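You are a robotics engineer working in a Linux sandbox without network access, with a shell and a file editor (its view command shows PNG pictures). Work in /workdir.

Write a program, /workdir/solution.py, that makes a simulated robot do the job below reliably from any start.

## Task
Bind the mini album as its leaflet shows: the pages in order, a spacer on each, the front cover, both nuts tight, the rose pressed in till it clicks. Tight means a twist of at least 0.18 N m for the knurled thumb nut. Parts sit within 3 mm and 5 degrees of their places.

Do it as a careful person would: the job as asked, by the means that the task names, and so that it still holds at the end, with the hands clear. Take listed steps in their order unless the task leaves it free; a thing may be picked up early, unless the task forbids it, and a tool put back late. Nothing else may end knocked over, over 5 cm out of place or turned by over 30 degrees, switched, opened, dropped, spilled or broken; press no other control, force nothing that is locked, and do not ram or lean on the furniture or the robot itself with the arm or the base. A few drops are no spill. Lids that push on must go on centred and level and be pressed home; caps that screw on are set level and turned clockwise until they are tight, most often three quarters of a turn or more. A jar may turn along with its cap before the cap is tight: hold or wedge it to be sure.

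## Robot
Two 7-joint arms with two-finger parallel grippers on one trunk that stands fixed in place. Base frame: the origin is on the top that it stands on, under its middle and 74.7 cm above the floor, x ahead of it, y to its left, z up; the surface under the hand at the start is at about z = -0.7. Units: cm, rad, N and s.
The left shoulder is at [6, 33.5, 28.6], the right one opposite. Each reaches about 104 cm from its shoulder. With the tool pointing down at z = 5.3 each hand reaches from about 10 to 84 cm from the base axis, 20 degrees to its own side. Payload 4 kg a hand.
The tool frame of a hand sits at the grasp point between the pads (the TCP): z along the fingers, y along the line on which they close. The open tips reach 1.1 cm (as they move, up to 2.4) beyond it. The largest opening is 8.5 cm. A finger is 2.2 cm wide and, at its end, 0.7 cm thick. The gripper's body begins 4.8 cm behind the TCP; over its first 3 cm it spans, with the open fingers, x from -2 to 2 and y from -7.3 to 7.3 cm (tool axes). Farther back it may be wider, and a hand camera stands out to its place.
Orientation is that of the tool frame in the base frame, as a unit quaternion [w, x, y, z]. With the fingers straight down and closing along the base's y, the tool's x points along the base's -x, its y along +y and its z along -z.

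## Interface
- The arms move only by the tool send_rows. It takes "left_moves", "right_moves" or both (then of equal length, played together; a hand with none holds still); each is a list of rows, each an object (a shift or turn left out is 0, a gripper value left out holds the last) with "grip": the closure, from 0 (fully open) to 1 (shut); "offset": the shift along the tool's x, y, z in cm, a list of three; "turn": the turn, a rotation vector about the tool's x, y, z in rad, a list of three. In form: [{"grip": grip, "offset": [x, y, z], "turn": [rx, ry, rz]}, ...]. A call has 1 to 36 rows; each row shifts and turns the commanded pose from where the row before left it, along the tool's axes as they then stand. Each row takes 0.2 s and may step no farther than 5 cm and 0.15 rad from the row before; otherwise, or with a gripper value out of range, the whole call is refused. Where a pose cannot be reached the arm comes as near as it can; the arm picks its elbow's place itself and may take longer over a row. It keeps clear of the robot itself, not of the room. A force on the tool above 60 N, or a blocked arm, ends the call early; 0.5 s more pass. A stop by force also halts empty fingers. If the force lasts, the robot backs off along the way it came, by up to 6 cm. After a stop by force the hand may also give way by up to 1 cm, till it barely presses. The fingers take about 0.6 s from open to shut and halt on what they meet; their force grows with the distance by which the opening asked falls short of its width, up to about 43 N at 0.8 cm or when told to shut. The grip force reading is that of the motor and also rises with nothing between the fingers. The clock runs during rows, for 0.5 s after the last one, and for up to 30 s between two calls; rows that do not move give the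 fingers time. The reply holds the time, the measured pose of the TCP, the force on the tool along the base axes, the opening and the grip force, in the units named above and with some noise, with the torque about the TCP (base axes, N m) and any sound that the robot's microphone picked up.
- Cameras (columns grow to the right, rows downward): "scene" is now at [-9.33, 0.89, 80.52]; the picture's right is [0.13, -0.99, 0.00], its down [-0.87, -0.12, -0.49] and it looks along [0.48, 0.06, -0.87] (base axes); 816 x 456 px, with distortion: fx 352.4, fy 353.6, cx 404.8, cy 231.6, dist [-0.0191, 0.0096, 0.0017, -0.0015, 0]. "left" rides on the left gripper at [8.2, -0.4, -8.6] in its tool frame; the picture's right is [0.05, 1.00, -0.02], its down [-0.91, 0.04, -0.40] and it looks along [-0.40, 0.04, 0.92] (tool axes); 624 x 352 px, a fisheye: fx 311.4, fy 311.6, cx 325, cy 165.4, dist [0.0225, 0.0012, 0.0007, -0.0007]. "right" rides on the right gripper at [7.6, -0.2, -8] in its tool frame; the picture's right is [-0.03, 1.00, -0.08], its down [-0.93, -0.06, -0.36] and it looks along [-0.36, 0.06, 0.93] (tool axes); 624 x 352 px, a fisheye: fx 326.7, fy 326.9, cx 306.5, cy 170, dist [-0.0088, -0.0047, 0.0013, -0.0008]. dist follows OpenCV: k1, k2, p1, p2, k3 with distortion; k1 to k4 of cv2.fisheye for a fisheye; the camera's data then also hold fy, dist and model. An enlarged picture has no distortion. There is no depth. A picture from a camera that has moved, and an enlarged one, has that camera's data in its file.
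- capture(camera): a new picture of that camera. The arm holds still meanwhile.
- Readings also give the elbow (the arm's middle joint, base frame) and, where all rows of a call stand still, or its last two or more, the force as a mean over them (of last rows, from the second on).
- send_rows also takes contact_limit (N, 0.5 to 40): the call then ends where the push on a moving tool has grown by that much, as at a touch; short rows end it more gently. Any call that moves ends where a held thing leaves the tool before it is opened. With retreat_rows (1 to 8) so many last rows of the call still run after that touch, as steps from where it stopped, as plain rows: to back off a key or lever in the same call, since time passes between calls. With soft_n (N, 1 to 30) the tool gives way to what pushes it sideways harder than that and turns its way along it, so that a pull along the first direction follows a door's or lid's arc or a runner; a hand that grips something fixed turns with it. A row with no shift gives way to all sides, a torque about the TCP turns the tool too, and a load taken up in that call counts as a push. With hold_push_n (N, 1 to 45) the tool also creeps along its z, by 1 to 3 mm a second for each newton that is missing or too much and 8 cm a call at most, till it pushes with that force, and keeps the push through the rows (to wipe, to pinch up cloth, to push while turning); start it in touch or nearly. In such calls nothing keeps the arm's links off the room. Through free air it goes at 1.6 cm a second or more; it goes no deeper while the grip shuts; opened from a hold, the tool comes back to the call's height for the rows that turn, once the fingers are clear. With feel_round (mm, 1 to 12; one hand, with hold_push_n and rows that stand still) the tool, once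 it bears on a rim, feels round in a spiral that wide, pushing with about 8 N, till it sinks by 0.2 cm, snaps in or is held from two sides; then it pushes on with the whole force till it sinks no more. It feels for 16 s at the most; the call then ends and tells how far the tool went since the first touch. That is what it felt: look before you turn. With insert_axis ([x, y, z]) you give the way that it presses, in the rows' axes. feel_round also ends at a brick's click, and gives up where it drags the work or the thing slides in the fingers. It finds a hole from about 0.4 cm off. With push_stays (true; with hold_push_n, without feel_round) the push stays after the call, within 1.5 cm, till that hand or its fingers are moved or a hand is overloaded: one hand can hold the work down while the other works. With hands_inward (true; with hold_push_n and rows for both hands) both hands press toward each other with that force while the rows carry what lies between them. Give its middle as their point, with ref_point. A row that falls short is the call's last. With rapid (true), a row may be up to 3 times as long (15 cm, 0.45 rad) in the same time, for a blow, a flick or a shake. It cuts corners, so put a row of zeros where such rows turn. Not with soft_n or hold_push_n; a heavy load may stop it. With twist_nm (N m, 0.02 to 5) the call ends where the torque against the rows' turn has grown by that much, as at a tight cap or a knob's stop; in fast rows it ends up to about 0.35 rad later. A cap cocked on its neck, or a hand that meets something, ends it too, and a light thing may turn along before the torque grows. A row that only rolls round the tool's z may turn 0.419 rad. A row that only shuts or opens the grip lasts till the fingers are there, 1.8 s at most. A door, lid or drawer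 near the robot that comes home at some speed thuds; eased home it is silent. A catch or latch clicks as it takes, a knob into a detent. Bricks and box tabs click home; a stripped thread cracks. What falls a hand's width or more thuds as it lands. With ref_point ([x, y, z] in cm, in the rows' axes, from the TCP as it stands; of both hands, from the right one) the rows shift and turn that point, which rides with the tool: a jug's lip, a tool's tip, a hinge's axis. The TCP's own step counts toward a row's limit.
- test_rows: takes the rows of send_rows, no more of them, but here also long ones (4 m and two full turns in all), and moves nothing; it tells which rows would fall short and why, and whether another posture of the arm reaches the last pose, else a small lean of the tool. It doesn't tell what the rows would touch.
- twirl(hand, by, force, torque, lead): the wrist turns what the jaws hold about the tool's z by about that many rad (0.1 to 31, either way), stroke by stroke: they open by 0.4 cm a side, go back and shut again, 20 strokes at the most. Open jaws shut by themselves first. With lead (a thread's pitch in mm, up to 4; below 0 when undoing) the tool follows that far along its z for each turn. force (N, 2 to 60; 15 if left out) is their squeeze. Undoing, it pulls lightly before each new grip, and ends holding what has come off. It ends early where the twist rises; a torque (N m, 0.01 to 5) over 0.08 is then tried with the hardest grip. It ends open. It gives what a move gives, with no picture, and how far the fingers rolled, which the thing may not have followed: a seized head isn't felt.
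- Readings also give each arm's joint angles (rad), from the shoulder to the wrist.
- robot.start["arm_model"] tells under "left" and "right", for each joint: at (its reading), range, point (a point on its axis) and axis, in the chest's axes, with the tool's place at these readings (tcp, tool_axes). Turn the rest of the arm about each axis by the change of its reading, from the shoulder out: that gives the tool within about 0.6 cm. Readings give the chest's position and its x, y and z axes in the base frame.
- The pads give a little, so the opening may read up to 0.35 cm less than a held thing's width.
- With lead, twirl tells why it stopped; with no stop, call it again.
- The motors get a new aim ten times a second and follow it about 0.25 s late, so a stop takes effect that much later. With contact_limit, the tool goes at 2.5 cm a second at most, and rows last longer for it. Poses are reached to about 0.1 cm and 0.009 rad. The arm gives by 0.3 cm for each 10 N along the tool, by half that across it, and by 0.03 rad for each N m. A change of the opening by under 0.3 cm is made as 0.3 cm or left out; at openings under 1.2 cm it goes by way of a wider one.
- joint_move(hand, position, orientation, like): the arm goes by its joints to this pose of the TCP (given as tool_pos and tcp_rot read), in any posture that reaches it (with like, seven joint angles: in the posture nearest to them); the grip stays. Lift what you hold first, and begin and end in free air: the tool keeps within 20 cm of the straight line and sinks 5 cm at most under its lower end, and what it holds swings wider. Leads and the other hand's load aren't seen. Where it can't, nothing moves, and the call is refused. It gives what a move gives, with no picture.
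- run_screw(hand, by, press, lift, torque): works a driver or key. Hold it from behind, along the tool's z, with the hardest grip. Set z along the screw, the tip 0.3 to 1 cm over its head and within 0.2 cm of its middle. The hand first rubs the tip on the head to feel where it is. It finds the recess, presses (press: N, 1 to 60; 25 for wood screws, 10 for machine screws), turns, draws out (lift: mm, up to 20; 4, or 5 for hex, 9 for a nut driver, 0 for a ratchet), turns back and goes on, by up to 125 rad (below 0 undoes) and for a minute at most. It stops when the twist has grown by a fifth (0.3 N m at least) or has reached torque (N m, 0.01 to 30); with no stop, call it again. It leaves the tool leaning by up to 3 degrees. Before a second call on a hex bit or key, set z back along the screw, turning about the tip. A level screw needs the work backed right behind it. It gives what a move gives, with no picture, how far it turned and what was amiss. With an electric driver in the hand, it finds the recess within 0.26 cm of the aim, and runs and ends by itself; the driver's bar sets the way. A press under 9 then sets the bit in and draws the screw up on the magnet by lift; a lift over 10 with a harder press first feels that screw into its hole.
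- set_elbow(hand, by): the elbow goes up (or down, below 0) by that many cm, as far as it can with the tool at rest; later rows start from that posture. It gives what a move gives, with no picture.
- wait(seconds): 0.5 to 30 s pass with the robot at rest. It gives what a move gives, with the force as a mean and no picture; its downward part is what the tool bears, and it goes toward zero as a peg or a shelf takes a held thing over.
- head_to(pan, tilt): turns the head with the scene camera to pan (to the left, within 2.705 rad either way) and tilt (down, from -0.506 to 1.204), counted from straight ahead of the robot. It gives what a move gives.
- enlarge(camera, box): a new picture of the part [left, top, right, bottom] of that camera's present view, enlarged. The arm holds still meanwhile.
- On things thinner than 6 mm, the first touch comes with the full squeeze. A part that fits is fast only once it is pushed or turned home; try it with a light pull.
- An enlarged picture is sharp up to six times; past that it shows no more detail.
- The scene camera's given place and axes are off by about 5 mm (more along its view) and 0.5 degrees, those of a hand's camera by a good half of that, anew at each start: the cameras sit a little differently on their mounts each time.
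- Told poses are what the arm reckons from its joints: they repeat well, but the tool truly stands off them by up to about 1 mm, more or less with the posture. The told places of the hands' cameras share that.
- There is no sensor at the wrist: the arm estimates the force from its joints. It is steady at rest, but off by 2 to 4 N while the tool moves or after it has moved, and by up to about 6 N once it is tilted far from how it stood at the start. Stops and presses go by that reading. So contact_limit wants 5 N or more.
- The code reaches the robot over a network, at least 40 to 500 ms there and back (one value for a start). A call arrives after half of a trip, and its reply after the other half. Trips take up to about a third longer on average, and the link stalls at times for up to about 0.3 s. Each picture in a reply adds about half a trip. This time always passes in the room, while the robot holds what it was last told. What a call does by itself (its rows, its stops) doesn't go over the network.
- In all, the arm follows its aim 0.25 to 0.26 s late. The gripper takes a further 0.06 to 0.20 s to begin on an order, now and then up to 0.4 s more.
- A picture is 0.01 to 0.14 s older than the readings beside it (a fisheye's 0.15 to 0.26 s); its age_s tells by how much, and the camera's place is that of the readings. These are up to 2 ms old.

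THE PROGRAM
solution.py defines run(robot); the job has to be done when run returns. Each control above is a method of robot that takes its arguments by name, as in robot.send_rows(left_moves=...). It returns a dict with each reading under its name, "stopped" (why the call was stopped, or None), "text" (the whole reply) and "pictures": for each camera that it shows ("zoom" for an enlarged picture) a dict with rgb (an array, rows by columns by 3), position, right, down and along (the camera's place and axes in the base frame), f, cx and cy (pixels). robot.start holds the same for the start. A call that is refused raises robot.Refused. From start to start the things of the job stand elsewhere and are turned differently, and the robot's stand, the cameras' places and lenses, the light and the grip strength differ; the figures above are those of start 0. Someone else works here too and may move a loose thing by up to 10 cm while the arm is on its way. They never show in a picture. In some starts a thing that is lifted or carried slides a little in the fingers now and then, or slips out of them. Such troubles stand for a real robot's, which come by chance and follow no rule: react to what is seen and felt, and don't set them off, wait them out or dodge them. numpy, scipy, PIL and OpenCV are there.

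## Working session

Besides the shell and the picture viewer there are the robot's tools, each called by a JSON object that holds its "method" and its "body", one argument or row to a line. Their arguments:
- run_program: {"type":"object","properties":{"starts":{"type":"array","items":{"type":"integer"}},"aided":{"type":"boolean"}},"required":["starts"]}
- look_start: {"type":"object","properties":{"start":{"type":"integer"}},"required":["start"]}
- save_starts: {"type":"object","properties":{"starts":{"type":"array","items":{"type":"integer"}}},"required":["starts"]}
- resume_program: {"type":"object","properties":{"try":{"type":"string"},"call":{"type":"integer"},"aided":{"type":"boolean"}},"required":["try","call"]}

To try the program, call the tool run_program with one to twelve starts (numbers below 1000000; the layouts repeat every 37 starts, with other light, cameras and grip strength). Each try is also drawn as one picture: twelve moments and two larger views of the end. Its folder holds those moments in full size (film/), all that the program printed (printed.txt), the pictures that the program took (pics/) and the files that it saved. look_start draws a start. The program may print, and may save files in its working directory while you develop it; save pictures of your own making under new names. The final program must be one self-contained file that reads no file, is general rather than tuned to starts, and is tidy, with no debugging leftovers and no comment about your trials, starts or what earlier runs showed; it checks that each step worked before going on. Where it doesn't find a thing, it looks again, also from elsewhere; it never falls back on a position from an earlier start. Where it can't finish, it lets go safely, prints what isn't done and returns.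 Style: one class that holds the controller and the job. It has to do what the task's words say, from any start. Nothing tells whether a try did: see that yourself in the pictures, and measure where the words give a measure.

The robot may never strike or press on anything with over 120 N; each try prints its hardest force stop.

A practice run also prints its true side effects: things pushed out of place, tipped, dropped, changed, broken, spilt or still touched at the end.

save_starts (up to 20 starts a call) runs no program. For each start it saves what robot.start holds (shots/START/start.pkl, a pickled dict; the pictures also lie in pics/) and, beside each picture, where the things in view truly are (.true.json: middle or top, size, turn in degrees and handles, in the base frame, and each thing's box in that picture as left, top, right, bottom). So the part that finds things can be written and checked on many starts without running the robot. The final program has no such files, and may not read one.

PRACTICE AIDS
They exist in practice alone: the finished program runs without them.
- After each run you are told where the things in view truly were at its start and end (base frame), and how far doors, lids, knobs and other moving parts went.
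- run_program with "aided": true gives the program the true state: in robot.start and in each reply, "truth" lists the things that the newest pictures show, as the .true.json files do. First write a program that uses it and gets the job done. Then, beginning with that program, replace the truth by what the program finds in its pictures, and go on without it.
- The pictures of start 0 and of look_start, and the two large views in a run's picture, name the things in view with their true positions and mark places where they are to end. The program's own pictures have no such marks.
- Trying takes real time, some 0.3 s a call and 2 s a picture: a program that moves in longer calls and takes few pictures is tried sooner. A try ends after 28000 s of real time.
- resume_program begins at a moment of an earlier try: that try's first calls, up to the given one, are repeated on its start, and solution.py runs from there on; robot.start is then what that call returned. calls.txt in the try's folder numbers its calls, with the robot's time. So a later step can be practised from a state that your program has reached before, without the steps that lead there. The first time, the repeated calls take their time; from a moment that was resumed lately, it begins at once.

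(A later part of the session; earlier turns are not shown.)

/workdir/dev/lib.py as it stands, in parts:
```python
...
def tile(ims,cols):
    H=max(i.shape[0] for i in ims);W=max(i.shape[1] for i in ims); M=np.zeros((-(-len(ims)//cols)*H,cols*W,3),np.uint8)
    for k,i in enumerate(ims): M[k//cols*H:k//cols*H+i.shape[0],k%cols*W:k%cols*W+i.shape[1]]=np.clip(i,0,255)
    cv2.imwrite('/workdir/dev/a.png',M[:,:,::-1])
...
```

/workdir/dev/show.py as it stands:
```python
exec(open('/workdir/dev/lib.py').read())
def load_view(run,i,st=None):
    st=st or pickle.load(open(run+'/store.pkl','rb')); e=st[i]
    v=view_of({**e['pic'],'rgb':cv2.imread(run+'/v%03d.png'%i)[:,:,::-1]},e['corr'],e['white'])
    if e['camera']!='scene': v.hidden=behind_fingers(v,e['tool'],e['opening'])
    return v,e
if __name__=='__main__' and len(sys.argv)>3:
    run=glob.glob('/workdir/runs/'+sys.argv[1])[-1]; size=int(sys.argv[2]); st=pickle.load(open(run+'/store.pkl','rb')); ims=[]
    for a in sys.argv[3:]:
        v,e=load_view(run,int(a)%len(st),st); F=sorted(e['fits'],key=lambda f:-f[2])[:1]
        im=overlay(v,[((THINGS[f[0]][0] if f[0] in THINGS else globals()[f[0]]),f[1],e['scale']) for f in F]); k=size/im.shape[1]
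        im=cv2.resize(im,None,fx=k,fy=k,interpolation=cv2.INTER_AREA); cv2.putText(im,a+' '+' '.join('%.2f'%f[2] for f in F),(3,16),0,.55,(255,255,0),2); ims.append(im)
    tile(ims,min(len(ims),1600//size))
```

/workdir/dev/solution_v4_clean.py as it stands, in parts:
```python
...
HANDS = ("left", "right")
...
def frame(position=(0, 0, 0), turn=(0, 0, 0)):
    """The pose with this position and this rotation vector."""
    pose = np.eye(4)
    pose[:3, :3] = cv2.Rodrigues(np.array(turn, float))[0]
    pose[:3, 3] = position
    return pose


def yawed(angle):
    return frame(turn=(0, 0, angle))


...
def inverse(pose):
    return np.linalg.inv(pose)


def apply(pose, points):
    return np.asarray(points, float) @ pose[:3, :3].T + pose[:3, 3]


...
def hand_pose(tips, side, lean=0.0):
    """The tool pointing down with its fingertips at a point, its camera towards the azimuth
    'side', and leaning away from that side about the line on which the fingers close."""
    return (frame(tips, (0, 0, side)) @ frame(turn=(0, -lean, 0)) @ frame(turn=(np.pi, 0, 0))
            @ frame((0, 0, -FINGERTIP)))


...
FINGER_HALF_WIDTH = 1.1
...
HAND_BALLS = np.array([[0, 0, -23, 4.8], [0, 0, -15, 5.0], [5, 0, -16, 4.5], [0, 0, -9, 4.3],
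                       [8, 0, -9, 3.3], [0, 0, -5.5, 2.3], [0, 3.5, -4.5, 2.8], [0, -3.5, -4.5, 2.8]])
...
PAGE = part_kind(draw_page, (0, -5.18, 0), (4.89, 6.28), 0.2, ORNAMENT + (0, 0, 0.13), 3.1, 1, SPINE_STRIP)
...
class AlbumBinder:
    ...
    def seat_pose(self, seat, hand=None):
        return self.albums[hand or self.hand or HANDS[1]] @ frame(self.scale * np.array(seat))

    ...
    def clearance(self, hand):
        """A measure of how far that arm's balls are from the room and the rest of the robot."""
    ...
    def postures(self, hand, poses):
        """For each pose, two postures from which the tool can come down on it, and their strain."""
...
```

{"method": "run_program", "body": {
  "starts": [236,237,238,239,240,241,242,243,244,245,246,247]
}}

```text
start 236: the program ran to its end; ended at 969 s after 615 calls; force stops 0; side effects: none; picture: runs/038_start236/film.png
truly, at the start (base frame, cm): red album page middle [24.4, 27.4, 1.3], turned -79.0 degrees; spine spacer middle [51.5, -32.5, 0.5], turned 100.0 degrees; orange album page middle [40.8, 13.9, 1.3], turned -79.0 degrees; spine spacer middle [53.4, -38.7, 0.5], turned 108.0 degrees; green album page middle [48.2, -23.1, 1.3], turned -79.0 degrees; spine spacer middle [54.1, -45.0, 0.5], turned -83.0 degrees; blue album page middle [37.7, 30.0, 1.3], turned -79.0 degrees; spine spacer middle [37.1, -37.2, 0.5], turned 101.0 degrees; purple album page middle [27.5, 11.3, 1.4], turned -79.0 degrees; spine spacer middle [37.0, -44.3, 0.5], turned 106.0 degrees; album front cover middle [34.9, -25.8, 1.4], turned -79.0 degrees; knurled thumb nut middle [40.6, -47.4, 0.6], turned -111.0 degrees; knurled thumb nut middle [36.5, -49.6, 0.6], turned -139.0 degrees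; resin rose middle [46.0, 2.6, 1.0], turned -79.0 degrees; light box leaflet middle [68.3, -22.9, 11.6], turned -79.0 degrees; album leaflet middle [59.1, 23.4, 11.6], turned -80.0 degrees
truly, at the end (base frame, cm): red album page middle [36.0, -6.2, 0.9], turned -79.0 degrees; spine spacer middle [35.0, -1.0, 2.0], turned -79.0 degrees; orange album page middle [36.0, -6.3, 1.9], turned -79.0 degrees; spine spacer middle [35.0, -1.0, 4.1], turned -79.0 degrees; green album page middle [36.0, -6.3, 3.0], turned -79.0 degrees; spine spacer middle [35.0, -1.0, 5.2], turned 101.0 degrees; blue album page middle [36.1, -6.3, 4.0], turned -79.0 degrees; spine spacer middle [35.0, -0.9, 1.0], turned 101.0 degrees; purple album page middle [36.1, -6.3, 5.0], turned -79.0 degrees; spine spacer middle [35.0, -1.0, 3.1], turned 101.0 degrees; album front cover middle [36.1, -6.3, 6.2], turned -79.0 degrees; knurled thumb nut middle [31.6, -1.6, 6.5], turned 40.0 degrees; knurled thumb nut middle [38.3, -0.3, 6.5], turned 11.0 degrees; resin rose middle [35.6, -7.8, 7.1], turned -79.0 degrees
The album is bound.

start 237: the program ran to its end; ended at 1075 s after 690 calls; force stops 0; side effects: none; picture: runs/038_start237/film.png
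truly, at the start (base frame, cm): red album page middle [23.6, 48.6, 1.6], turned -89.0 degrees; spine spacer middle [37.6, -17.0, 0.8], turned -96.0 degrees; orange album page middle [36.9, 32.7, 1.6], turned -89.0 degrees; spine spacer middle [37.0, -21.5, 0.8], turned 98.0 degrees; green album page middle [37.3, -4.1, 1.6], turned -89.0 degrees; spine spacer middle [36.6, -28.0, 0.8], turned 71.0 degrees; blue album page middle [36.8, 48.8, 1.6], turned -89.0 degrees; spine spacer middle [25.7, -14.1, 0.8], turned 100.0 degrees; purple album page middle [23.7, 32.6, 1.6], turned -89.0 degrees; spine spacer middle [25.1, -19.5, 0.8], turned 85.0 degrees; album front cover middle [25.6, -3.3, 1.7], turned -91.0 degrees; knurled thumb nut middle [29.1, -24.8, 0.9], turned -87.0 degrees; knurled thumb nut middle [22.9, -26.0, 0.9], turned 29.0 degrees; resin rose middle [39.9, 20.9, 1.2], turned -89.0 degrees; light box leaflet middle [57.3, -8.0, 13.7], turned -89.0 degrees; album leaflet middle [56.6, 39.0, 13.7], turned -88.0 degrees
truly, at the end (base frame, cm): red album page middle [28.6, 14.2, 1.2], turned -90.0 degrees; spine spacer middle [28.6, 19.5, 2.2], turned -90.0 degrees; orange album page middle [28.6, 14.2, 2.1], turned -90.0 degrees; spine spacer middle [28.6, 19.5, 4.2], turned 90.0 degrees; green album page middle [28.6, 14.2, 3.2], turned -90.0 degrees; spine spacer middle [28.6, 19.5, 5.3], turned 90.0 degrees; blue album page middle [28.6, 14.2, 4.2], turned -90.0 degrees; spine spacer middle [28.5, 19.5, 1.3], turned 90.0 degrees; purple album page middle [28.6, 14.2, 5.2], turned -90.0 degrees; spine spacer middle [28.5, 19.5, 3.2], turned 90.0 degrees; album front cover middle [28.6, 14.2, 6.3], turned -90.0 degrees; knurled thumb nut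 middle [25.3, 19.5, 6.6], turned 48.0 degrees; knurled thumb nut middle [31.9, 19.5, 6.6], turned -161.0 degrees; resin rose middle [27.8, 12.9, 7.1], turned -90.0 degrees
Trying again: the nut has slipped out of the fingers.
The album is bound.

start 238: the program ran to its end; ended at 1342 s after 690 calls; force stops 0; side effects: none; picture: runs/038_start238/film.png
truly, at the start (base frame, cm): red album page middle [23.9, 44.6, 1.1], turned -88.0 degrees; spine spacer middle [39.7, -21.0, 0.3], turned 92.0 degrees; orange album page middle [38.1, 28.6, 1.1], turned -88.0 degrees; spine spacer middle [38.1, -25.1, 0.3], turned 85.0 degrees; green album page middle [39.3, -9.3, 1.1], turned -88.0 degrees; spine spacer middle [37.7, -31.9, 0.3], turned -79.0 degrees; blue album page middle [37.6, 45.1, 1.1], turned -88.0 degrees; spine spacer middle [27.6, -19.3, 0.3], turned 94.0 degrees; purple album page middle [24.5, 28.1, 1.1], turned -88.0 degrees; spine spacer middle [25.6, -28.0, 0.3], turned 86.0 degrees; album front cover middle [25.7, -9.8, 1.2], turned -88.0 degrees; knurled thumb nut middle [26.9, -32.3, 0.4], turned -31.0 degrees; knurled thumb nut middle [21.6, -33.4, 0.4], turned 21.0 degrees; resin rose middle [41.4, 16.5, 0.8], turned -88.0 degrees; album leaflet middle [57.7, 32.7, 11.5], turned -88.0 degrees; light box leaflet middle [59.2, -12.2, 11.5], turned -88.0 degrees
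truly, at the end (base frame, cm): red album page middle [30.1, 9.3, 0.7], turned -88.0 degrees; spine spacer middle [29.9, 14.7, 1.8], turned 92.0 degrees; orange album page middle [30.1, 9.3, 1.7], turned -88.0 degrees; spine spacer middle [29.9, 14.8, 2.9], turned 92.0 degrees; green album page middle [30.0, 9.3, 2.8], turned -88.0 degrees; spine spacer middle [29.9, 14.7, 5.0], turned -89.0 degrees; blue album page middle [30.0, 9.3, 3.8], turned -88.0 degrees; spine spacer middle [29.9, 14.7, 0.8], turned 92.0 degrees; purple album page middle [30.0, 9.3, 4.8], turned -88.0 degrees; spine spacer middle [29.8, 14.7, 3.9], turned 92.0 degrees; album front cover middle [30.0, 9.2, 6.0], turned -88.0 degrees; knurled thumb nut middle [26.4, 14.6, 6.3], turned 56.0 degrees; knurled thumb nut middle [33.2, 14.8, 6.3], turned 76.0 degrees; resin rose middle [29.3, 7.9, 6.9], turned -88.0 degrees
The album is bound.

start 239: the program ran to its end; ended at 975 s after 639 calls; force stops 0; side effects: none; picture: runs/038_start239/film.png
truly, at the start (base frame, cm): red album page middle [32.2, 45.5, 1.4], turned -95.0 degrees; spine spacer middle [40.6, -20.9, 0.5], turned 89.0 degrees; orange album page middle [44.0, 28.0, 1.4], turned -95.0 degrees; spine spacer middle [38.4, -26.1, 0.5], turned 73.0 degrees; green album page middle [40.6, -9.1, 1.4], turned -95.0 degrees; spine spacer middle [37.3, -30.7, 0.5], turned 71.0 degrees; blue album page middle [45.5, 44.3, 1.4], turned -95.0 degrees; spine spacer middle [27.9, -17.6, 0.5], turned -100.0 degrees; purple album page middle [30.7, 29.3, 1.4], turned -95.0 degrees; spine spacer middle [25.7, -24.6, 0.5], turned 85.0 degrees; album front cover middle [27.5, -5.5, 1.5], turned -100.0 degrees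; knurled thumb nut middle [28.2, -28.9, 0.7], turned 55.0 degrees; knurled thumb nut middle [23.2, -28.4, 0.7], turned -149.0 degrees; resin rose middle [45.8, 15.9, 1.0], turned -95.0 degrees; album leaflet middle [64.1, 30.0, 13.2], turned -95.0 degrees; light box leaflet middle [60.0, -14.8, 13.2], turned -95.0 degrees
truly, at the end (base frame, cm): red album page middle [33.8, 10.3, 0.9], turned -95.0 degrees; spine spacer middle [34.3, 15.6, 2.1], turned 85.0 degrees; orange album page middle [33.8, 10.2, 1.9], turned -95.0 degrees; spine spacer middle [34.3, 15.6, 4.1], turned 84.0 degrees; green album page middle [33.8, 10.2, 3.0], turned -95.0 degrees; spine spacer middle [34.3, 15.6, 5.1], turned 84.0 degrees; blue album page middle [33.8, 10.2, 4.0], turned -96.0 degrees; spine spacer middle [34.2, 15.6, 1.0], turned -95.0 degrees; purple album page middle [33.8, 10.2, 5.0], turned -96.0 degrees; spine spacer middle [34.3, 15.6, 3.1], turned 85.0 degrees; album front cover middle [33.7, 10.2, 6.2], turned -96.0 degrees; knurled thumb nut middle [37.6, 15.3, 6.5], turned -121.0 degrees; knurled thumb nut middle [30.9, 15.9, 6.5], turned 35.0 degrees; resin rose middle [32.8, 9.0, 7.0], turned -95.0 degrees
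The album is bound.

start 240: the program ran to its end; ended at 1181 s after 644 calls; force stops 0; side effects: none; picture: runs/038_start240/film.png
truly, at the start (base frame, cm): red album page middle [22.3, 48.2, 1.3], turned -88.0 degrees; spine spacer middle [38.5, -13.6, 0.5], turned 79.0 degrees; orange album page middle [35.9, 32.7, 1.3], turned -88.0 degrees; spine spacer middle [38.1, -21.0, 0.5], turned 81.0 degrees; green album page middle [36.9, -4.0, 1.3], turned -88.0 degrees; spine spacer middle [36.9, -26.5, 0.5], turned 74.0 degrees; blue album page middle [35.4, 48.6, 1.3], turned -88.0 degrees; spine spacer middle [23.7, -16.9, 0.5], turned 89.0 degrees; purple album page middle [22.7, 32.3, 1.3], turned -88.0 degrees; spine spacer middle [23.8, -21.7, 0.5], turned 97.0 degrees; album front cover middle [23.8, -4.3, 1.4], turned -88.0 degrees; knurled thumb nut middle [26.2, -28.1, 0.6], turned 82.0 degrees; knurled thumb nut middle [19.0, -26.8, 0.6], turned -179.0 degrees; resin rose middle [39.0, 21.0, 1.0], turned -88.0 degrees; light box leaflet middle [57.0, -7.6, 13.4], turned -88.0 degrees; album leaflet middle [55.8, 37.4, 13.4], turned -88.0 degrees
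truly, at the end (base frame, cm): red album page middle [28.0, 14.1, 0.9], turned -89.0 degrees; spine spacer middle [27.9, 19.4, 1.0], turned 91.0 degrees; orange album page middle [28.0, 14.1, 1.9], turned -89.0 degrees; spine spacer middle [27.9, 19.4, 4.0], turned 91.0 degrees; green album page middle [28.0, 14.1, 2.9], turned -89.0 degrees; spine spacer middle [27.8, 19.4, 5.0], turned 91.0 degrees; blue album page middle [28.0, 14.0, 3.9], turned -89.0 degrees; spine spacer middle [27.9, 19.3, 2.0], turned 91.0 degrees; purple album page middle [28.0, 14.0, 4.9], turned -89.0 degrees; spine spacer middle [27.9, 19.3, 3.0], turned 91.0 degrees; album front cover middle [27.9, 14.1, 6.0], turned -89.0 degrees; knurled thumb nut middle [31.1, 19.4, 6.3], turned -121.0 degrees; knurled thumb nut middle [24.6, 19.3, 6.3], turned -21.0 degrees; resin rose middle [27.2, 12.8, 6.8], turned -89.0 degrees
The album is bound.

start 241: the program ran to its end; ended at 1143 s after 714 calls; force stops 0; side effects: none; picture: runs/038_start241/film.png
truly, at the start (base frame, cm): red album page middle [34.1, 40.5, 1.6], turned -100.0 degrees; spine spacer middle [38.2, -23.8, 0.8], turned 63.0 degrees; orange album page middle [44.2, 22.8, 1.6], turned -100.0 degrees; spine spacer middle [33.9, -29.3, 0.8], turned 87.0 degrees; green album page middle [38.1, -12.9, 1.6], turned -100.0 degrees; spine spacer middle [33.8, -34.2, 0.8], turned 92.0 degrees; blue album page middle [46.9, 38.3, 1.6], turned -100.0 degrees; spine spacer middle [23.4, -21.7, 0.8], turned 80.0 degrees; purple album page middle [31.4, 25.0, 1.6], turned -100.0 degrees; spine spacer middle [22.5, -26.7, 0.8], turned 85.0 degrees; album front cover middle [25.2, -10.7, 1.7], turned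 -100.0 degrees; knurled thumb nut middle [23.7, -30.6, 1.0], turned -31.0 degrees; knurled thumb nut middle [16.4, -29.6, 1.0], turned 108.0 degrees; resin rose middle [45.0, 10.9, 1.3], turned -100.0 degrees; light box leaflet middle [57.1, -20.6, 12.3], turned -100.0 degrees; album leaflet middle [63.6, 25.8, 12.3], turned -97.0 degrees
truly, at the end (base frame, cm): red album page middle [33.0, 6.3, 1.2], turned -100.0 degrees; spine spacer middle [33.8, 11.5, 1.3], turned 80.0 degrees; orange album page middle [33.0, 6.4, 2.2], turned -100.0 degrees; spine spacer middle [33.9, 11.5, 4.3], turned 80.0 degrees; green album page middle [33.0, 6.3, 3.2], turned -100.0 degrees; spine spacer middle [33.8, 11.4, 5.3], turned 80.0 degrees; blue album page middle [33.0, 6.3, 4.2], turned -100.0 degrees; spine spacer middle [33.8, 11.4, 2.3], turned 80.0 degrees; purple album page middle [32.9, 6.3, 5.2], turned -100.0 degrees; spine spacer middle [33.8, 11.5, 3.3], turned -100.0 degrees; album front cover middle [32.9, 6.3, 6.2], turned -100.0 degrees; knurled thumb nut middle [30.6, 12.0, 6.5], turned -28.0 degrees; knurled thumb nut middle [37.0, 10.9, 6.5], turned 111.0 degrees; resin rose middle [32.0, 5.1, 7.1], turned -77.0 degrees
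Trying again: the spacer has slipped out of the fingers.
Trying again: the blue page has slipped out of the fingers.
Trying again: the rose has slipped out of the fingers.
The album is bound.

start 242: the program ran to its end; ended at 989 s after 635 calls; force stops 0; side effects: none; picture: runs/038_start242/film.png
truly, at the start (base frame, cm): red album page middle [36.8, 37.1, 2.0], turned -101.0 degrees; spine spacer middle [38.7, -29.7, 1.1], turned 78.0 degrees; orange album page middle [47.0, 18.3, 2.0], turned -101.0 degrees; spine spacer middle [37.3, -36.5, 1.1], turned 64.0 degrees; green album page middle [39.9, -19.0, 2.0], turned -101.0 degrees; spine spacer middle [32.9, -40.7, 1.1], turned 73.0 degrees; blue album page middle [50.2, 34.6, 2.0], turned -101.0 degrees; spine spacer middle [23.9, -28.9, 1.1], turned 89.0 degrees; purple album page middle [33.7, 20.9, 2.0], turned -101.0 degrees; spine spacer middle [24.3, -33.8, 1.1], turned 76.0 degrees; album front cover middle [26.9, -15.1, 2.1], turned -96.0 degrees; knurled thumb nut middle [22.6, -38.1, 1.3], turned 167.0 degrees; knurled thumb nut middle [19.0, -37.8, 1.3], turned 26.0 degrees; resin rose middle [47.6, 5.8, 1.6], turned -101.0 degrees; light box leaflet middle [58.7, -26.1, 12.4], turned -101.0 degrees; album back cover middle [34.9, 1.3, 4.2], turned -101.0 degrees
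truly, at the end (base frame, cm): red album page middle [34.9, 1.3, 1.5], turned -101.0 degrees; spine spacer middle [35.9, 6.6, 1.6], turned 79.0 degrees; orange album page middle [34.9, 1.3, 2.5], turned -101.0 degrees; spine spacer middle [36.0, 6.6, 4.7], turned 79.0 degrees; green album page middle [34.9, 1.3, 3.6], turned -101.0 degrees; spine spacer middle [35.9, 6.6, 5.8], turned 79.0 degrees; blue album page middle [34.9, 1.3, 4.6], turned -101.0 degrees; spine spacer middle [35.9, 6.6, 2.7], turned 79.0 degrees; purple album page middle [34.9, 1.2, 5.6], turned -101.0 degrees; spine spacer middle [35.9, 6.6, 3.7], turned 79.0 degrees; album front cover middle [34.9, 1.2, 6.8], turned -101.0 degrees; knurled thumb nut middle [39.3, 6.0, 7.1], turned -175.0 degrees; knurled thumb nut middle [32.6, 7.3, 7.1], turned 134.0 degrees; resin rose middle [33.9, 0.0, 7.7], turned -101.0 degrees
The album is bound.

start 243: the program ran to its end; ended at 1190 s after 657 calls; force stops 0; side effects: none; picture: runs/038_start243/film.png
truly, at the start (base frame, cm): red album page middle [18.0, 47.3, 1.5], turned -81.0 degrees; spine spacer middle [39.8, -12.2, 0.7], turned -81.0 degrees; orange album page middle [33.3, 33.5, 1.5], turned -81.0 degrees; spine spacer middle [41.5, -18.5, 0.7], turned 89.0 degrees; green album page middle [38.7, -2.6, 1.5], turned -81.0 degrees; spine spacer middle [42.8, -23.9, 0.7], turned 104.0 degrees; blue album page middle [30.9, 49.2, 1.5], turned -81.0 degrees; spine spacer middle [25.5, -16.3, 0.7], turned 98.0 degrees; purple album page middle [20.3, 31.5, 1.5], turned -81.0 degrees; spine spacer middle [27.7, -21.4, 0.7], turned -87.0 degrees; album front cover middle [26.4, -5.1, 1.6], turned -82.0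 degrees; knurled thumb nut middle [34.9, -26.1, 0.8], turned 163.0 degrees; knurled thumb nut middle [23.5, -26.3, 0.8], turned -70.0 degrees; resin rose middle [37.8, 22.3, 1.2], turned -81.0 degrees; album leaflet middle [52.5, 42.9, 13.5], turned -81.0 degrees; light box leaflet middle [59.1, -3.9, 13.5], turned -81.0 degrees
truly, at the end (base frame, cm): red album page middle [27.7, 14.2, 1.1], turned -82.0 degrees; spine spacer middle [27.0, 19.4, 1.2], turned -82.0 degrees; orange album page middle [27.7, 14.2, 2.0], turned -82.0 degrees; spine spacer middle [27.0, 19.3, 4.1], turned 98.0 degrees; green album page middle [27.7, 14.2, 3.1], turned -82.0 degrees; spine spacer middle [27.0, 19.4, 5.1], turned 98.0 degrees; blue album page middle [27.6, 14.2, 4.0], turned -82.0 degrees; purple album page middle [27.7, 14.2, 5.0], turned -82.0 degrees; album front cover middle [27.7, 14.2, 6.1], turned -82.0 degrees; knurled thumb nut middle [23.7, 18.9, 6.5], turned -71.0 degrees; knurled thumb nut middle [30.2, 19.8, 6.5], turned -34.0 degrees; resin rose middle [27.1, 12.8, 7.0], turned -82.0 degrees
The album is bound.

start 244: the program ran to its end; ended at 999 s after 642 calls; force stops 0; side effects: none; picture: runs/038_start244/film.png
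truly, at the start (base frame, cm): red album page middle [29.9, 44.9, 1.3], turned -93.0 degrees; spine spacer middle [39.3, -19.4, 0.5], turned 81.0 degrees; orange album page middle [42.5, 27.7, 1.3], turned -93.0 degrees; spine spacer middle [39.0, -25.7, 0.5], turned -103.0 degrees; green album page middle [40.3, -10.0, 1.3], turned -93.0 degrees; spine spacer middle [37.3, -31.8, 0.5], turned 110.0 degrees; blue album page middle [43.4, 44.1, 1.3], turned -93.0 degrees; spine spacer middle [27.3, -20.8, 0.5], turned -81.0 degrees; purple album page middle [29.0, 28.5, 1.3], turned -93.0 degrees; spine spacer middle [25.8, -26.1, 0.5], turned 87.0 degrees; album front cover middle [27.8, -9.4, 1.4], turned -98.0 degrees; knurled thumb nut middle [29.3, -33.4, 0.6], turned -167.0 degrees; knurled thumb nut middle [20.9, -30.6, 0.6], turned -95.0 degrees; resin rose middle [44.7, 15.4, 1.0], turned -93.0 degrees; light box leaflet middle [59.8, -14.8, 11.7], turned -93.0 degrees; album work board middle [34.6, 9.2, 0.1], turned -93.0 degrees
truly, at the end (base frame, cm): red album page middle [32.7, 9.3, 0.9], turned -93.0 degrees; spine spacer middle [33.1, 14.7, 2.0], turned 86.0 degrees; orange album page middle [32.7, 9.4, 1.9], turned -94.0 degrees; spine spacer middle [33.0, 14.7, 4.1], turned -94.0 degrees; green album page middle [32.7, 9.3, 3.0], turned -94.0 degrees; spine spacer middle [33.0, 14.7, 5.1], turned 86.0 degrees; blue album page middle [32.6, 9.3, 4.0], turned -94.0 degrees; spine spacer middle [33.0, 14.8, 1.0], turned -93.0 degrees; purple album page middle [32.7, 9.3, 5.0], turned -94.0 degrees; spine spacer middle [33.0, 14.7, 3.1], turned 86.0 degrees; album front cover middle [32.7, 9.3, 6.2], turned -94.0 degrees; knurled thumb nut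 middle [36.4, 14.5, 6.5], turned 128.0 degrees; knurled thumb nut middle [29.7, 15.0, 6.5], turned -160.0 degrees; resin rose middle [31.8, 8.0, 7.0], turned -94.0 degrees
Trying again: joint_move was refused: it found no way there; nothing moved.
The album is bound.

start 245: the program ran to its end; ended at 1090 s after 671 calls; force stops 0; side effects: none; picture: runs/038_start245/film.png
truly, at the start (base frame, cm): red album page middle [26.3, 31.8, 1.1], turned -84.0 degrees; spine spacer middle [46.3, -31.9, 0.3], turned -95.0 degrees; orange album page middle [41.0, 17.2, 1.1], turned -84.0 degrees; spine spacer middle [46.3, -36.8, 0.3], turned 103.0 degrees; green album page middle [44.6, -19.3, 1.1], turned -84.0 degrees; spine spacer middle [47.6, -40.5, 0.3], turned -70.0 degrees; blue album page middle [39.4, 33.1, 1.1], turned -84.0 degrees; spine spacer middle [31.8, -32.3, 0.3], turned 95.0 degrees; purple album page middle [27.9, 15.9, 1.1], turned -84.0 degrees; spine spacer middle [34.1, -37.5, 0.3], turned 104.0 degrees; album front cover middle [31.7, -19.6, 1.2], turned -81.0 degrees; knurled thumb nut middle [36.4, -40.6, 0.4], turned 85.0 degrees; knurled thumb nut middle [26.9, -45.1, 0.4], turned 107.0 degrees; resin rose middle [45.0, 5.8, 0.8], turned -84.0 degrees; light box leaflet middle [64.9, -21.5, 11.9], turned -84.0 degrees; album leaflet middle [59.7, 22.5, 11.9], turned -83.0 degrees
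truly, at the end (base frame, cm): red album page middle [34.4, -1.9, 0.7], turned -85.0 degrees; spine spacer middle [33.9, 3.3, 2.8], turned 95.0 degrees; orange album page middle [34.4, -1.9, 1.7], turned -85.0 degrees; spine spacer middle [33.9, 3.3, 3.8], turned -85.0 degrees; green album page middle [34.4, -1.9, 2.7], turned -85.0 degrees; spine spacer middle [33.9, 3.3, 4.8], turned 95.0 degrees; blue album page middle [34.4, -1.9, 3.7], turned -85.0 degrees; spine spacer middle [33.9, 3.3, 0.8], turned 95.0 degrees; purple album page middle [34.3, -1.9, 4.7], turned -85.0 degrees; spine spacer middle [33.9, 3.3, 1.8], turned 95.0 degrees; album front cover middle [34.4, -1.9, 5.8], turned -85.0 degrees; knurled thumb nut middle [30.6, 3.1, 6.1], turned -20.0 degrees; knurled thumb nut middle [37.2, 3.7, 6.1], turned -86.0 degrees; resin rose middle [33.8, -3.3, 6.7], turned -85.0 degrees
Trying again: joint_move was refused: it found no way there; nothing moved.
The album is bound.

start 246: the program ran to its end; ended at 1250 s after 645 calls; force stops 0; side effects: none; picture: runs/038_start246/film.png
truly, at the start (base frame, cm): red album page middle [25.9, 43.3, 1.0], turned -87.0 degrees; spine spacer middle [40.8, -19.3, 0.2], turned 96.0 degrees; orange album page middle [39.9, 27.8, 1.0], turned -87.0 degrees; spine spacer middle [41.4, -26.5, 0.2], turned 82.0 degrees; green album page middle [41.6, -9.1, 1.0], turned -87.0 degrees; spine spacer middle [44.2, -30.7, 0.2], turned -103.0 degrees; blue album page middle [39.1, 43.9, 1.0], turned -87.0 degrees; spine spacer middle [28.8, -21.6, 0.2], turned 96.0 degrees; purple album page middle [26.6, 27.2, 1.0], turned -87.0 degrees; spine spacer middle [29.1, -26.3, 0.2], turned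 93.0 degrees; album front cover middle [28.6, -8.6, 1.1], turned -89.0 degrees; knurled thumb nut middle [32.9, -30.7, 0.3], turned -126.0 degrees; knurled thumb nut middle [26.4, -32.8, 0.3], turned -95.0 degrees; resin rose middle [43.3, 16.1, 0.7], turned -87.0 degrees; light box leaflet middle [61.7, -12.2, 12.4], turned -87.0 degrees; album leaflet middle [59.6, 35.7, 12.4], turned -88.0 degrees
truly, at the end (base frame, cm): red album page middle [32.2, 8.9, 0.6], turned -87.0 degrees; spine spacer middle [32.0, 14.2, 0.7], turned 93.0 degrees; orange album page middle [32.3, 8.9, 1.6], turned -87.0 degrees; spine spacer middle [32.0, 14.2, 3.7], turned 92.0 degrees; green album page middle [32.2, 8.9, 2.6], turned -87.0 degrees; spine spacer middle [32.1, 14.2, 4.7], turned -88.0 degrees; blue album page middle [32.2, 8.9, 3.6], turned -88.0 degrees; spine spacer middle [32.0, 14.2, 1.7], turned 93.0 degrees; purple album page middle [32.2, 8.9, 4.6], turned -88.0 degrees; spine spacer middle [32.0, 14.2, 2.7], turned 92.0 degrees; album front cover middle [32.2, 8.9, 5.7], turned -88.0 degrees; knurled thumb nut middle [28.7, 14.1, 6.0], turned 129.0 degrees; knurled thumb nut middle [35.3, 14.4, 6.0], turned 162.0 degrees; resin rose middle [31.5, 7.5, 6.6], turned -88.0 degrees
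Trying again: joint_move was refused: it found no way there; nothing moved.
The album is bound.

start 247: the program ran to its end; ended at 1241 s after 729 calls; force stops 0; side effects: none; picture: runs/038_start247/film.png
truly, at the start (base frame, cm): red album page middle [22.2, 31.3, 1.4], turned -80.0 degrees; spine spacer middle [47.0, -30.6, 0.5], turned 99.0 degrees; orange album page middle [38.0, 18.0, 1.4], turned -80.0 degrees; spine spacer middle [47.6, -35.1, 0.5], turned 104.0 degrees; green album page middle [44.5, -17.8, 1.4], turned -80.0 degrees; spine spacer middle [48.4, -39.9, 0.5], turned 115.0 degrees; blue album page middle [35.1, 33.7, 1.4], turned -80.0 degrees; spine spacer middle [33.5, -32.1, 0.5], turned 99.0 degrees; purple album page middle [25.1, 15.7, 1.4], turned -80.0 degrees; spine spacer middle [33.2, -36.8, 0.5], turned 93.0 degrees; album front cover middle [31.9, -19.6, 1.5], turned -81.0 degrees; knurled thumb nut middle [39.6, -39.9, 0.7], turned 44.0 degrees; knurled thumb nut middle [33.0, -41.0, 0.7], turned 61.0 degrees; resin rose middle [42.8, 7.1, 1.0], turned -80.0 degrees; album work board middle [34.8, -1.1, 0.1], turned -80.0 degrees; album back cover middle [33.0, -1.4, 3.5], turned -80.0 degrees
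truly, at the end (base frame, cm): red album page middle [33.0, -1.5, 0.9], turned -80.0 degrees; spine spacer middle [32.0, 3.7, 3.0], turned -80.0 degrees; orange album page middle [32.9, -1.4, 1.9], turned -80.0 degrees; spine spacer middle [32.0, 3.7, 4.0], turned -80.0 degrees; green album page middle [33.0, -1.5, 2.9], turned -80.0 degrees; spine spacer middle [32.0, 3.7, 5.0], turned 100.0 degrees; blue album page middle [32.9, -1.4, 3.9], turned -80.0 degrees; spine spacer middle [32.0, 3.8, 1.0], turned 100.0 degrees; purple album page middle [33.0, -1.4, 4.9], turned -80.0 degrees; spine spacer middle [32.0, 3.8, 2.0], turned 100.0 degrees; album front cover middle [32.9, -1.4, 6.0], turned -80.0 degrees; knurled thumb nut middle [28.8, 3.2, 6.3], turned 139.0 degrees; knurled thumb nut middle [35.3, 4.3, 6.3], turned 166.0 degrees; resin rose middle [32.4, -2.9, 6.9], turned -81.0 degrees
Trying again: the spacer is no longer where it was.
Trying again: the spacer has slipped out of the fingers.
Trying again: the front cover has slipped out of the fingers.
The album is bound.
```

```bash
cd /workdir && cmp solution.py dev/solution_v4_clean.py && ls runs/038_start243 runs/038_start243/film | head -30; for s in 244 245 246; do grep -n -i -B3 -A2 "refus" runs/038_start$s/calls.txt | head -8; done; python3 -c "
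import cv2; print(cv2.imread('runs/038_start243/film.png').shape)"
```

```text
runs/038_start243:
calls.txt
film
film.png
pics
printed.txt
solution.py

runs/038_start243/film:
00_0s.png
01_37s.png
02_76s.png
03_131s.png
04_188s.png
05_295s.png
06_407s.png
07_596s.png
08_697s.png
09_864s.png
10_1013s.png
11_1190s.png
(1000, 1280, 3)
```

View /workdir/runs/038_start243/film.png

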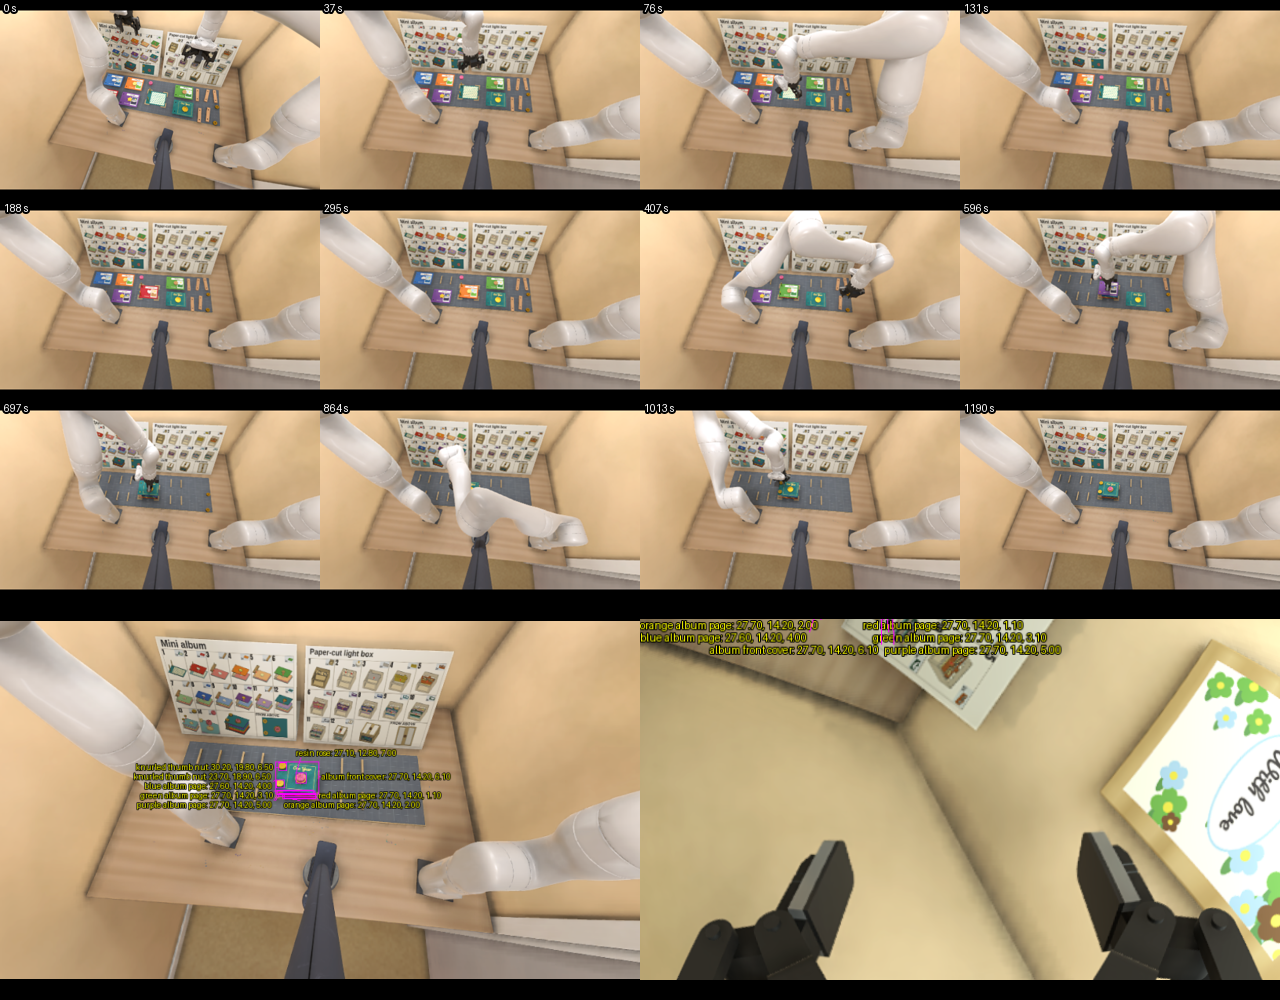

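```bash
cd /workdir && cmp solution.py dev/solution_v4_clean.py && cat src/[a-z]_*.py | cmp - solution.py && ls runs/037_start183 | grep -c . ; ls runs/037_start183/state_* runs/037_start186/state_*; python3 dev/show.py '037_start183' 400 46 50 51 73; for s in 244 245 246; do awk '{print $4}' runs/038_start$s/calls.txt | sort | uniq -c | tr '\n' ' '; echo; done
```

```text
168
runs/037_start183/state_111.pkl
runs/037_start183/state_143.pkl
runs/037_start183/state_535.pkl
runs/037_start183/state_59.pkl
runs/037_start186/state_107.pkl
runs/037_start186/state_140.pkl
runs/037_start186/state_421.pkl
runs/037_start186/state_56.pkl
      3 capture     139 enlarge       3 head_to      75 joint_move     300 send_rows     121 wait 
      3 capture     140 enlarge       3 head_to      78 joint_move     324 send_rows     122 wait 
      3 capture     139 enlarge       3 head_to      81 joint_move     297 send_rows     121 wait 
```

View /workdir/dev/a.png

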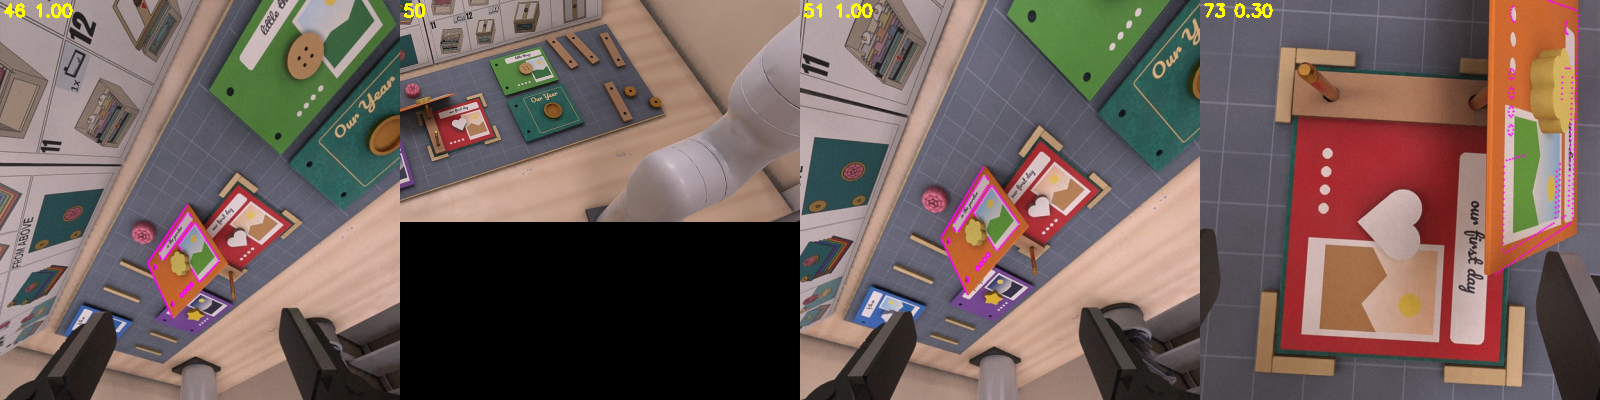

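```bash
cd /workdir && cat > dev/k11.py <<'E'
exec(open('/workdir/dev/lib.py').read())
for f,pose in (('runs/037_start183/state_143.pkl',frame([38.4,6.11,4.28],[-0.091,0.965,0.169])),('runs/037_start186/state_140.pkl',frame([38.7,-11.9,4.42],[0.266,0.963,-0.584]))):
    b=AlbumBinder.__new__(AlbumBinder); b.__dict__.update(pickle.load(open(f,'rb')))
    print(f,'grip',apply(inverse(b.bench)@pose,b.scale*PAGE.grip).round(1))
    for side,lean in [(0,0.45),(0,0.6),(0,0.75),(0,0.9),(np.pi,-0.3),(np.pi,-0.45),(np.pi,-0.6),(np.pi/2,0)]:
        corner=(np.clip(1.6*lean,-0.7,0.7),0,FINGER_HALF_WIDTH*abs(np.sin(lean))); g=hand_pose(b.scale*PAGE.grip+apply(yawed(side),corner),side,lean); out=[]
        for h in HANDS:
            P=[pose@g,b.seat_pose((0,0,1.2),h)@g]; out.append(b.postures(h,P)[1].min(1).round())
        gp=[]
        for T in P:
            balls=np.vstack([np.tile([20,0,60],(6,1)),apply(T,HAND_BALLS[:,:3])]); G=b.clearance('left')(balls[None])[0,6:]; gp.append((round(G.min(),1),G.argmin()))
        print('side %.1f lean %.2f'%(side,lean),'L pick/place',out[0],'R',out[1],'hand gaps',[(float(a),int(c)) for a,c in gp])
E
OMP_NUM_THREADS=1 python3 dev/k11.py
```

```text
runs/037_start183/state_143.pkl grip [5.7 5.6 4.3]
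side 0.0 lean 0.45 L pick/place [inf inf] R [inf inf] hand gaps [(-2.1, 4), (0.0, 7)]
side 0.0 lean 0.60 L pick/place [inf inf] R [inf inf] hand gaps [(-0.6, 4), (-0.2, 7)]
side 0.0 lean 0.75 L pick/place [ 4. inf] R [ 4. inf] hand gaps [(1.0, 4), (-0.2, 7)]
side 0.0 lean 0.90 L pick/place [ 0. inf] R [ 0. inf] hand gaps [(2.9, 4), (0.1, 7)]
side 3.1 lean -0.30 L pick/place [inf  7.] R [inf  8.] hand gaps [(-1.9, 0), (0.4, 6)]
side 3.1 lean -0.45 L pick/place [inf inf] R [inf inf] hand gaps [(1.5, 0), (0.0, 6)]
side 3.1 lean -0.60 L pick/place [ 0. inf] R [ 0. inf] hand gaps [(4.8, 7), (-0.2, 6)]
side 1.6 lean 0.00 L pick/place [inf  0.] R [inf  0.] hand gaps [(-8.0, 0), (3.3, 6)]
runs/037_start186/state_140.pkl grip [4.9 4.2 4.6]
side 0.0 lean 0.45 L pick/place [inf inf] R [inf inf] hand gaps [(-0.5, 4), (-0.0, 7)]
side 0.0 lean 0.60 L pick/place [ 6. inf] R [ 6. inf] hand gaps [(0.8, 4), (-0.3, 7)]
side 0.0 lean 0.75 L pick/place [ 1. inf] R [ 0. inf] hand gaps [(2.4, 4), (-0.3, 7)]
side 0.0 lean 0.90 L pick/place [ 0. inf] R [ 0. inf] hand gaps [(4.0, 7), (-0.0, 7)]
side 3.1 lean -0.30 L pick/place [inf inf] R [inf inf] hand gaps [(-0.5, 0), (0.4, 6)]
side 3.1 lean -0.45 L pick/place [inf inf] R [inf inf] hand gaps [(2.6, 0), (-0.0, 6)]
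side 3.1 lean -0.60 L pick/place [ 0. inf] R [ 0. inf] hand gaps [(4.7, 6), (-0.3, 6)]
side 1.6 lean 0.00 L pick/place [inf  0.] R [inf  0.] hand gaps [(-6.1, 0), (3.2, 6)]
```

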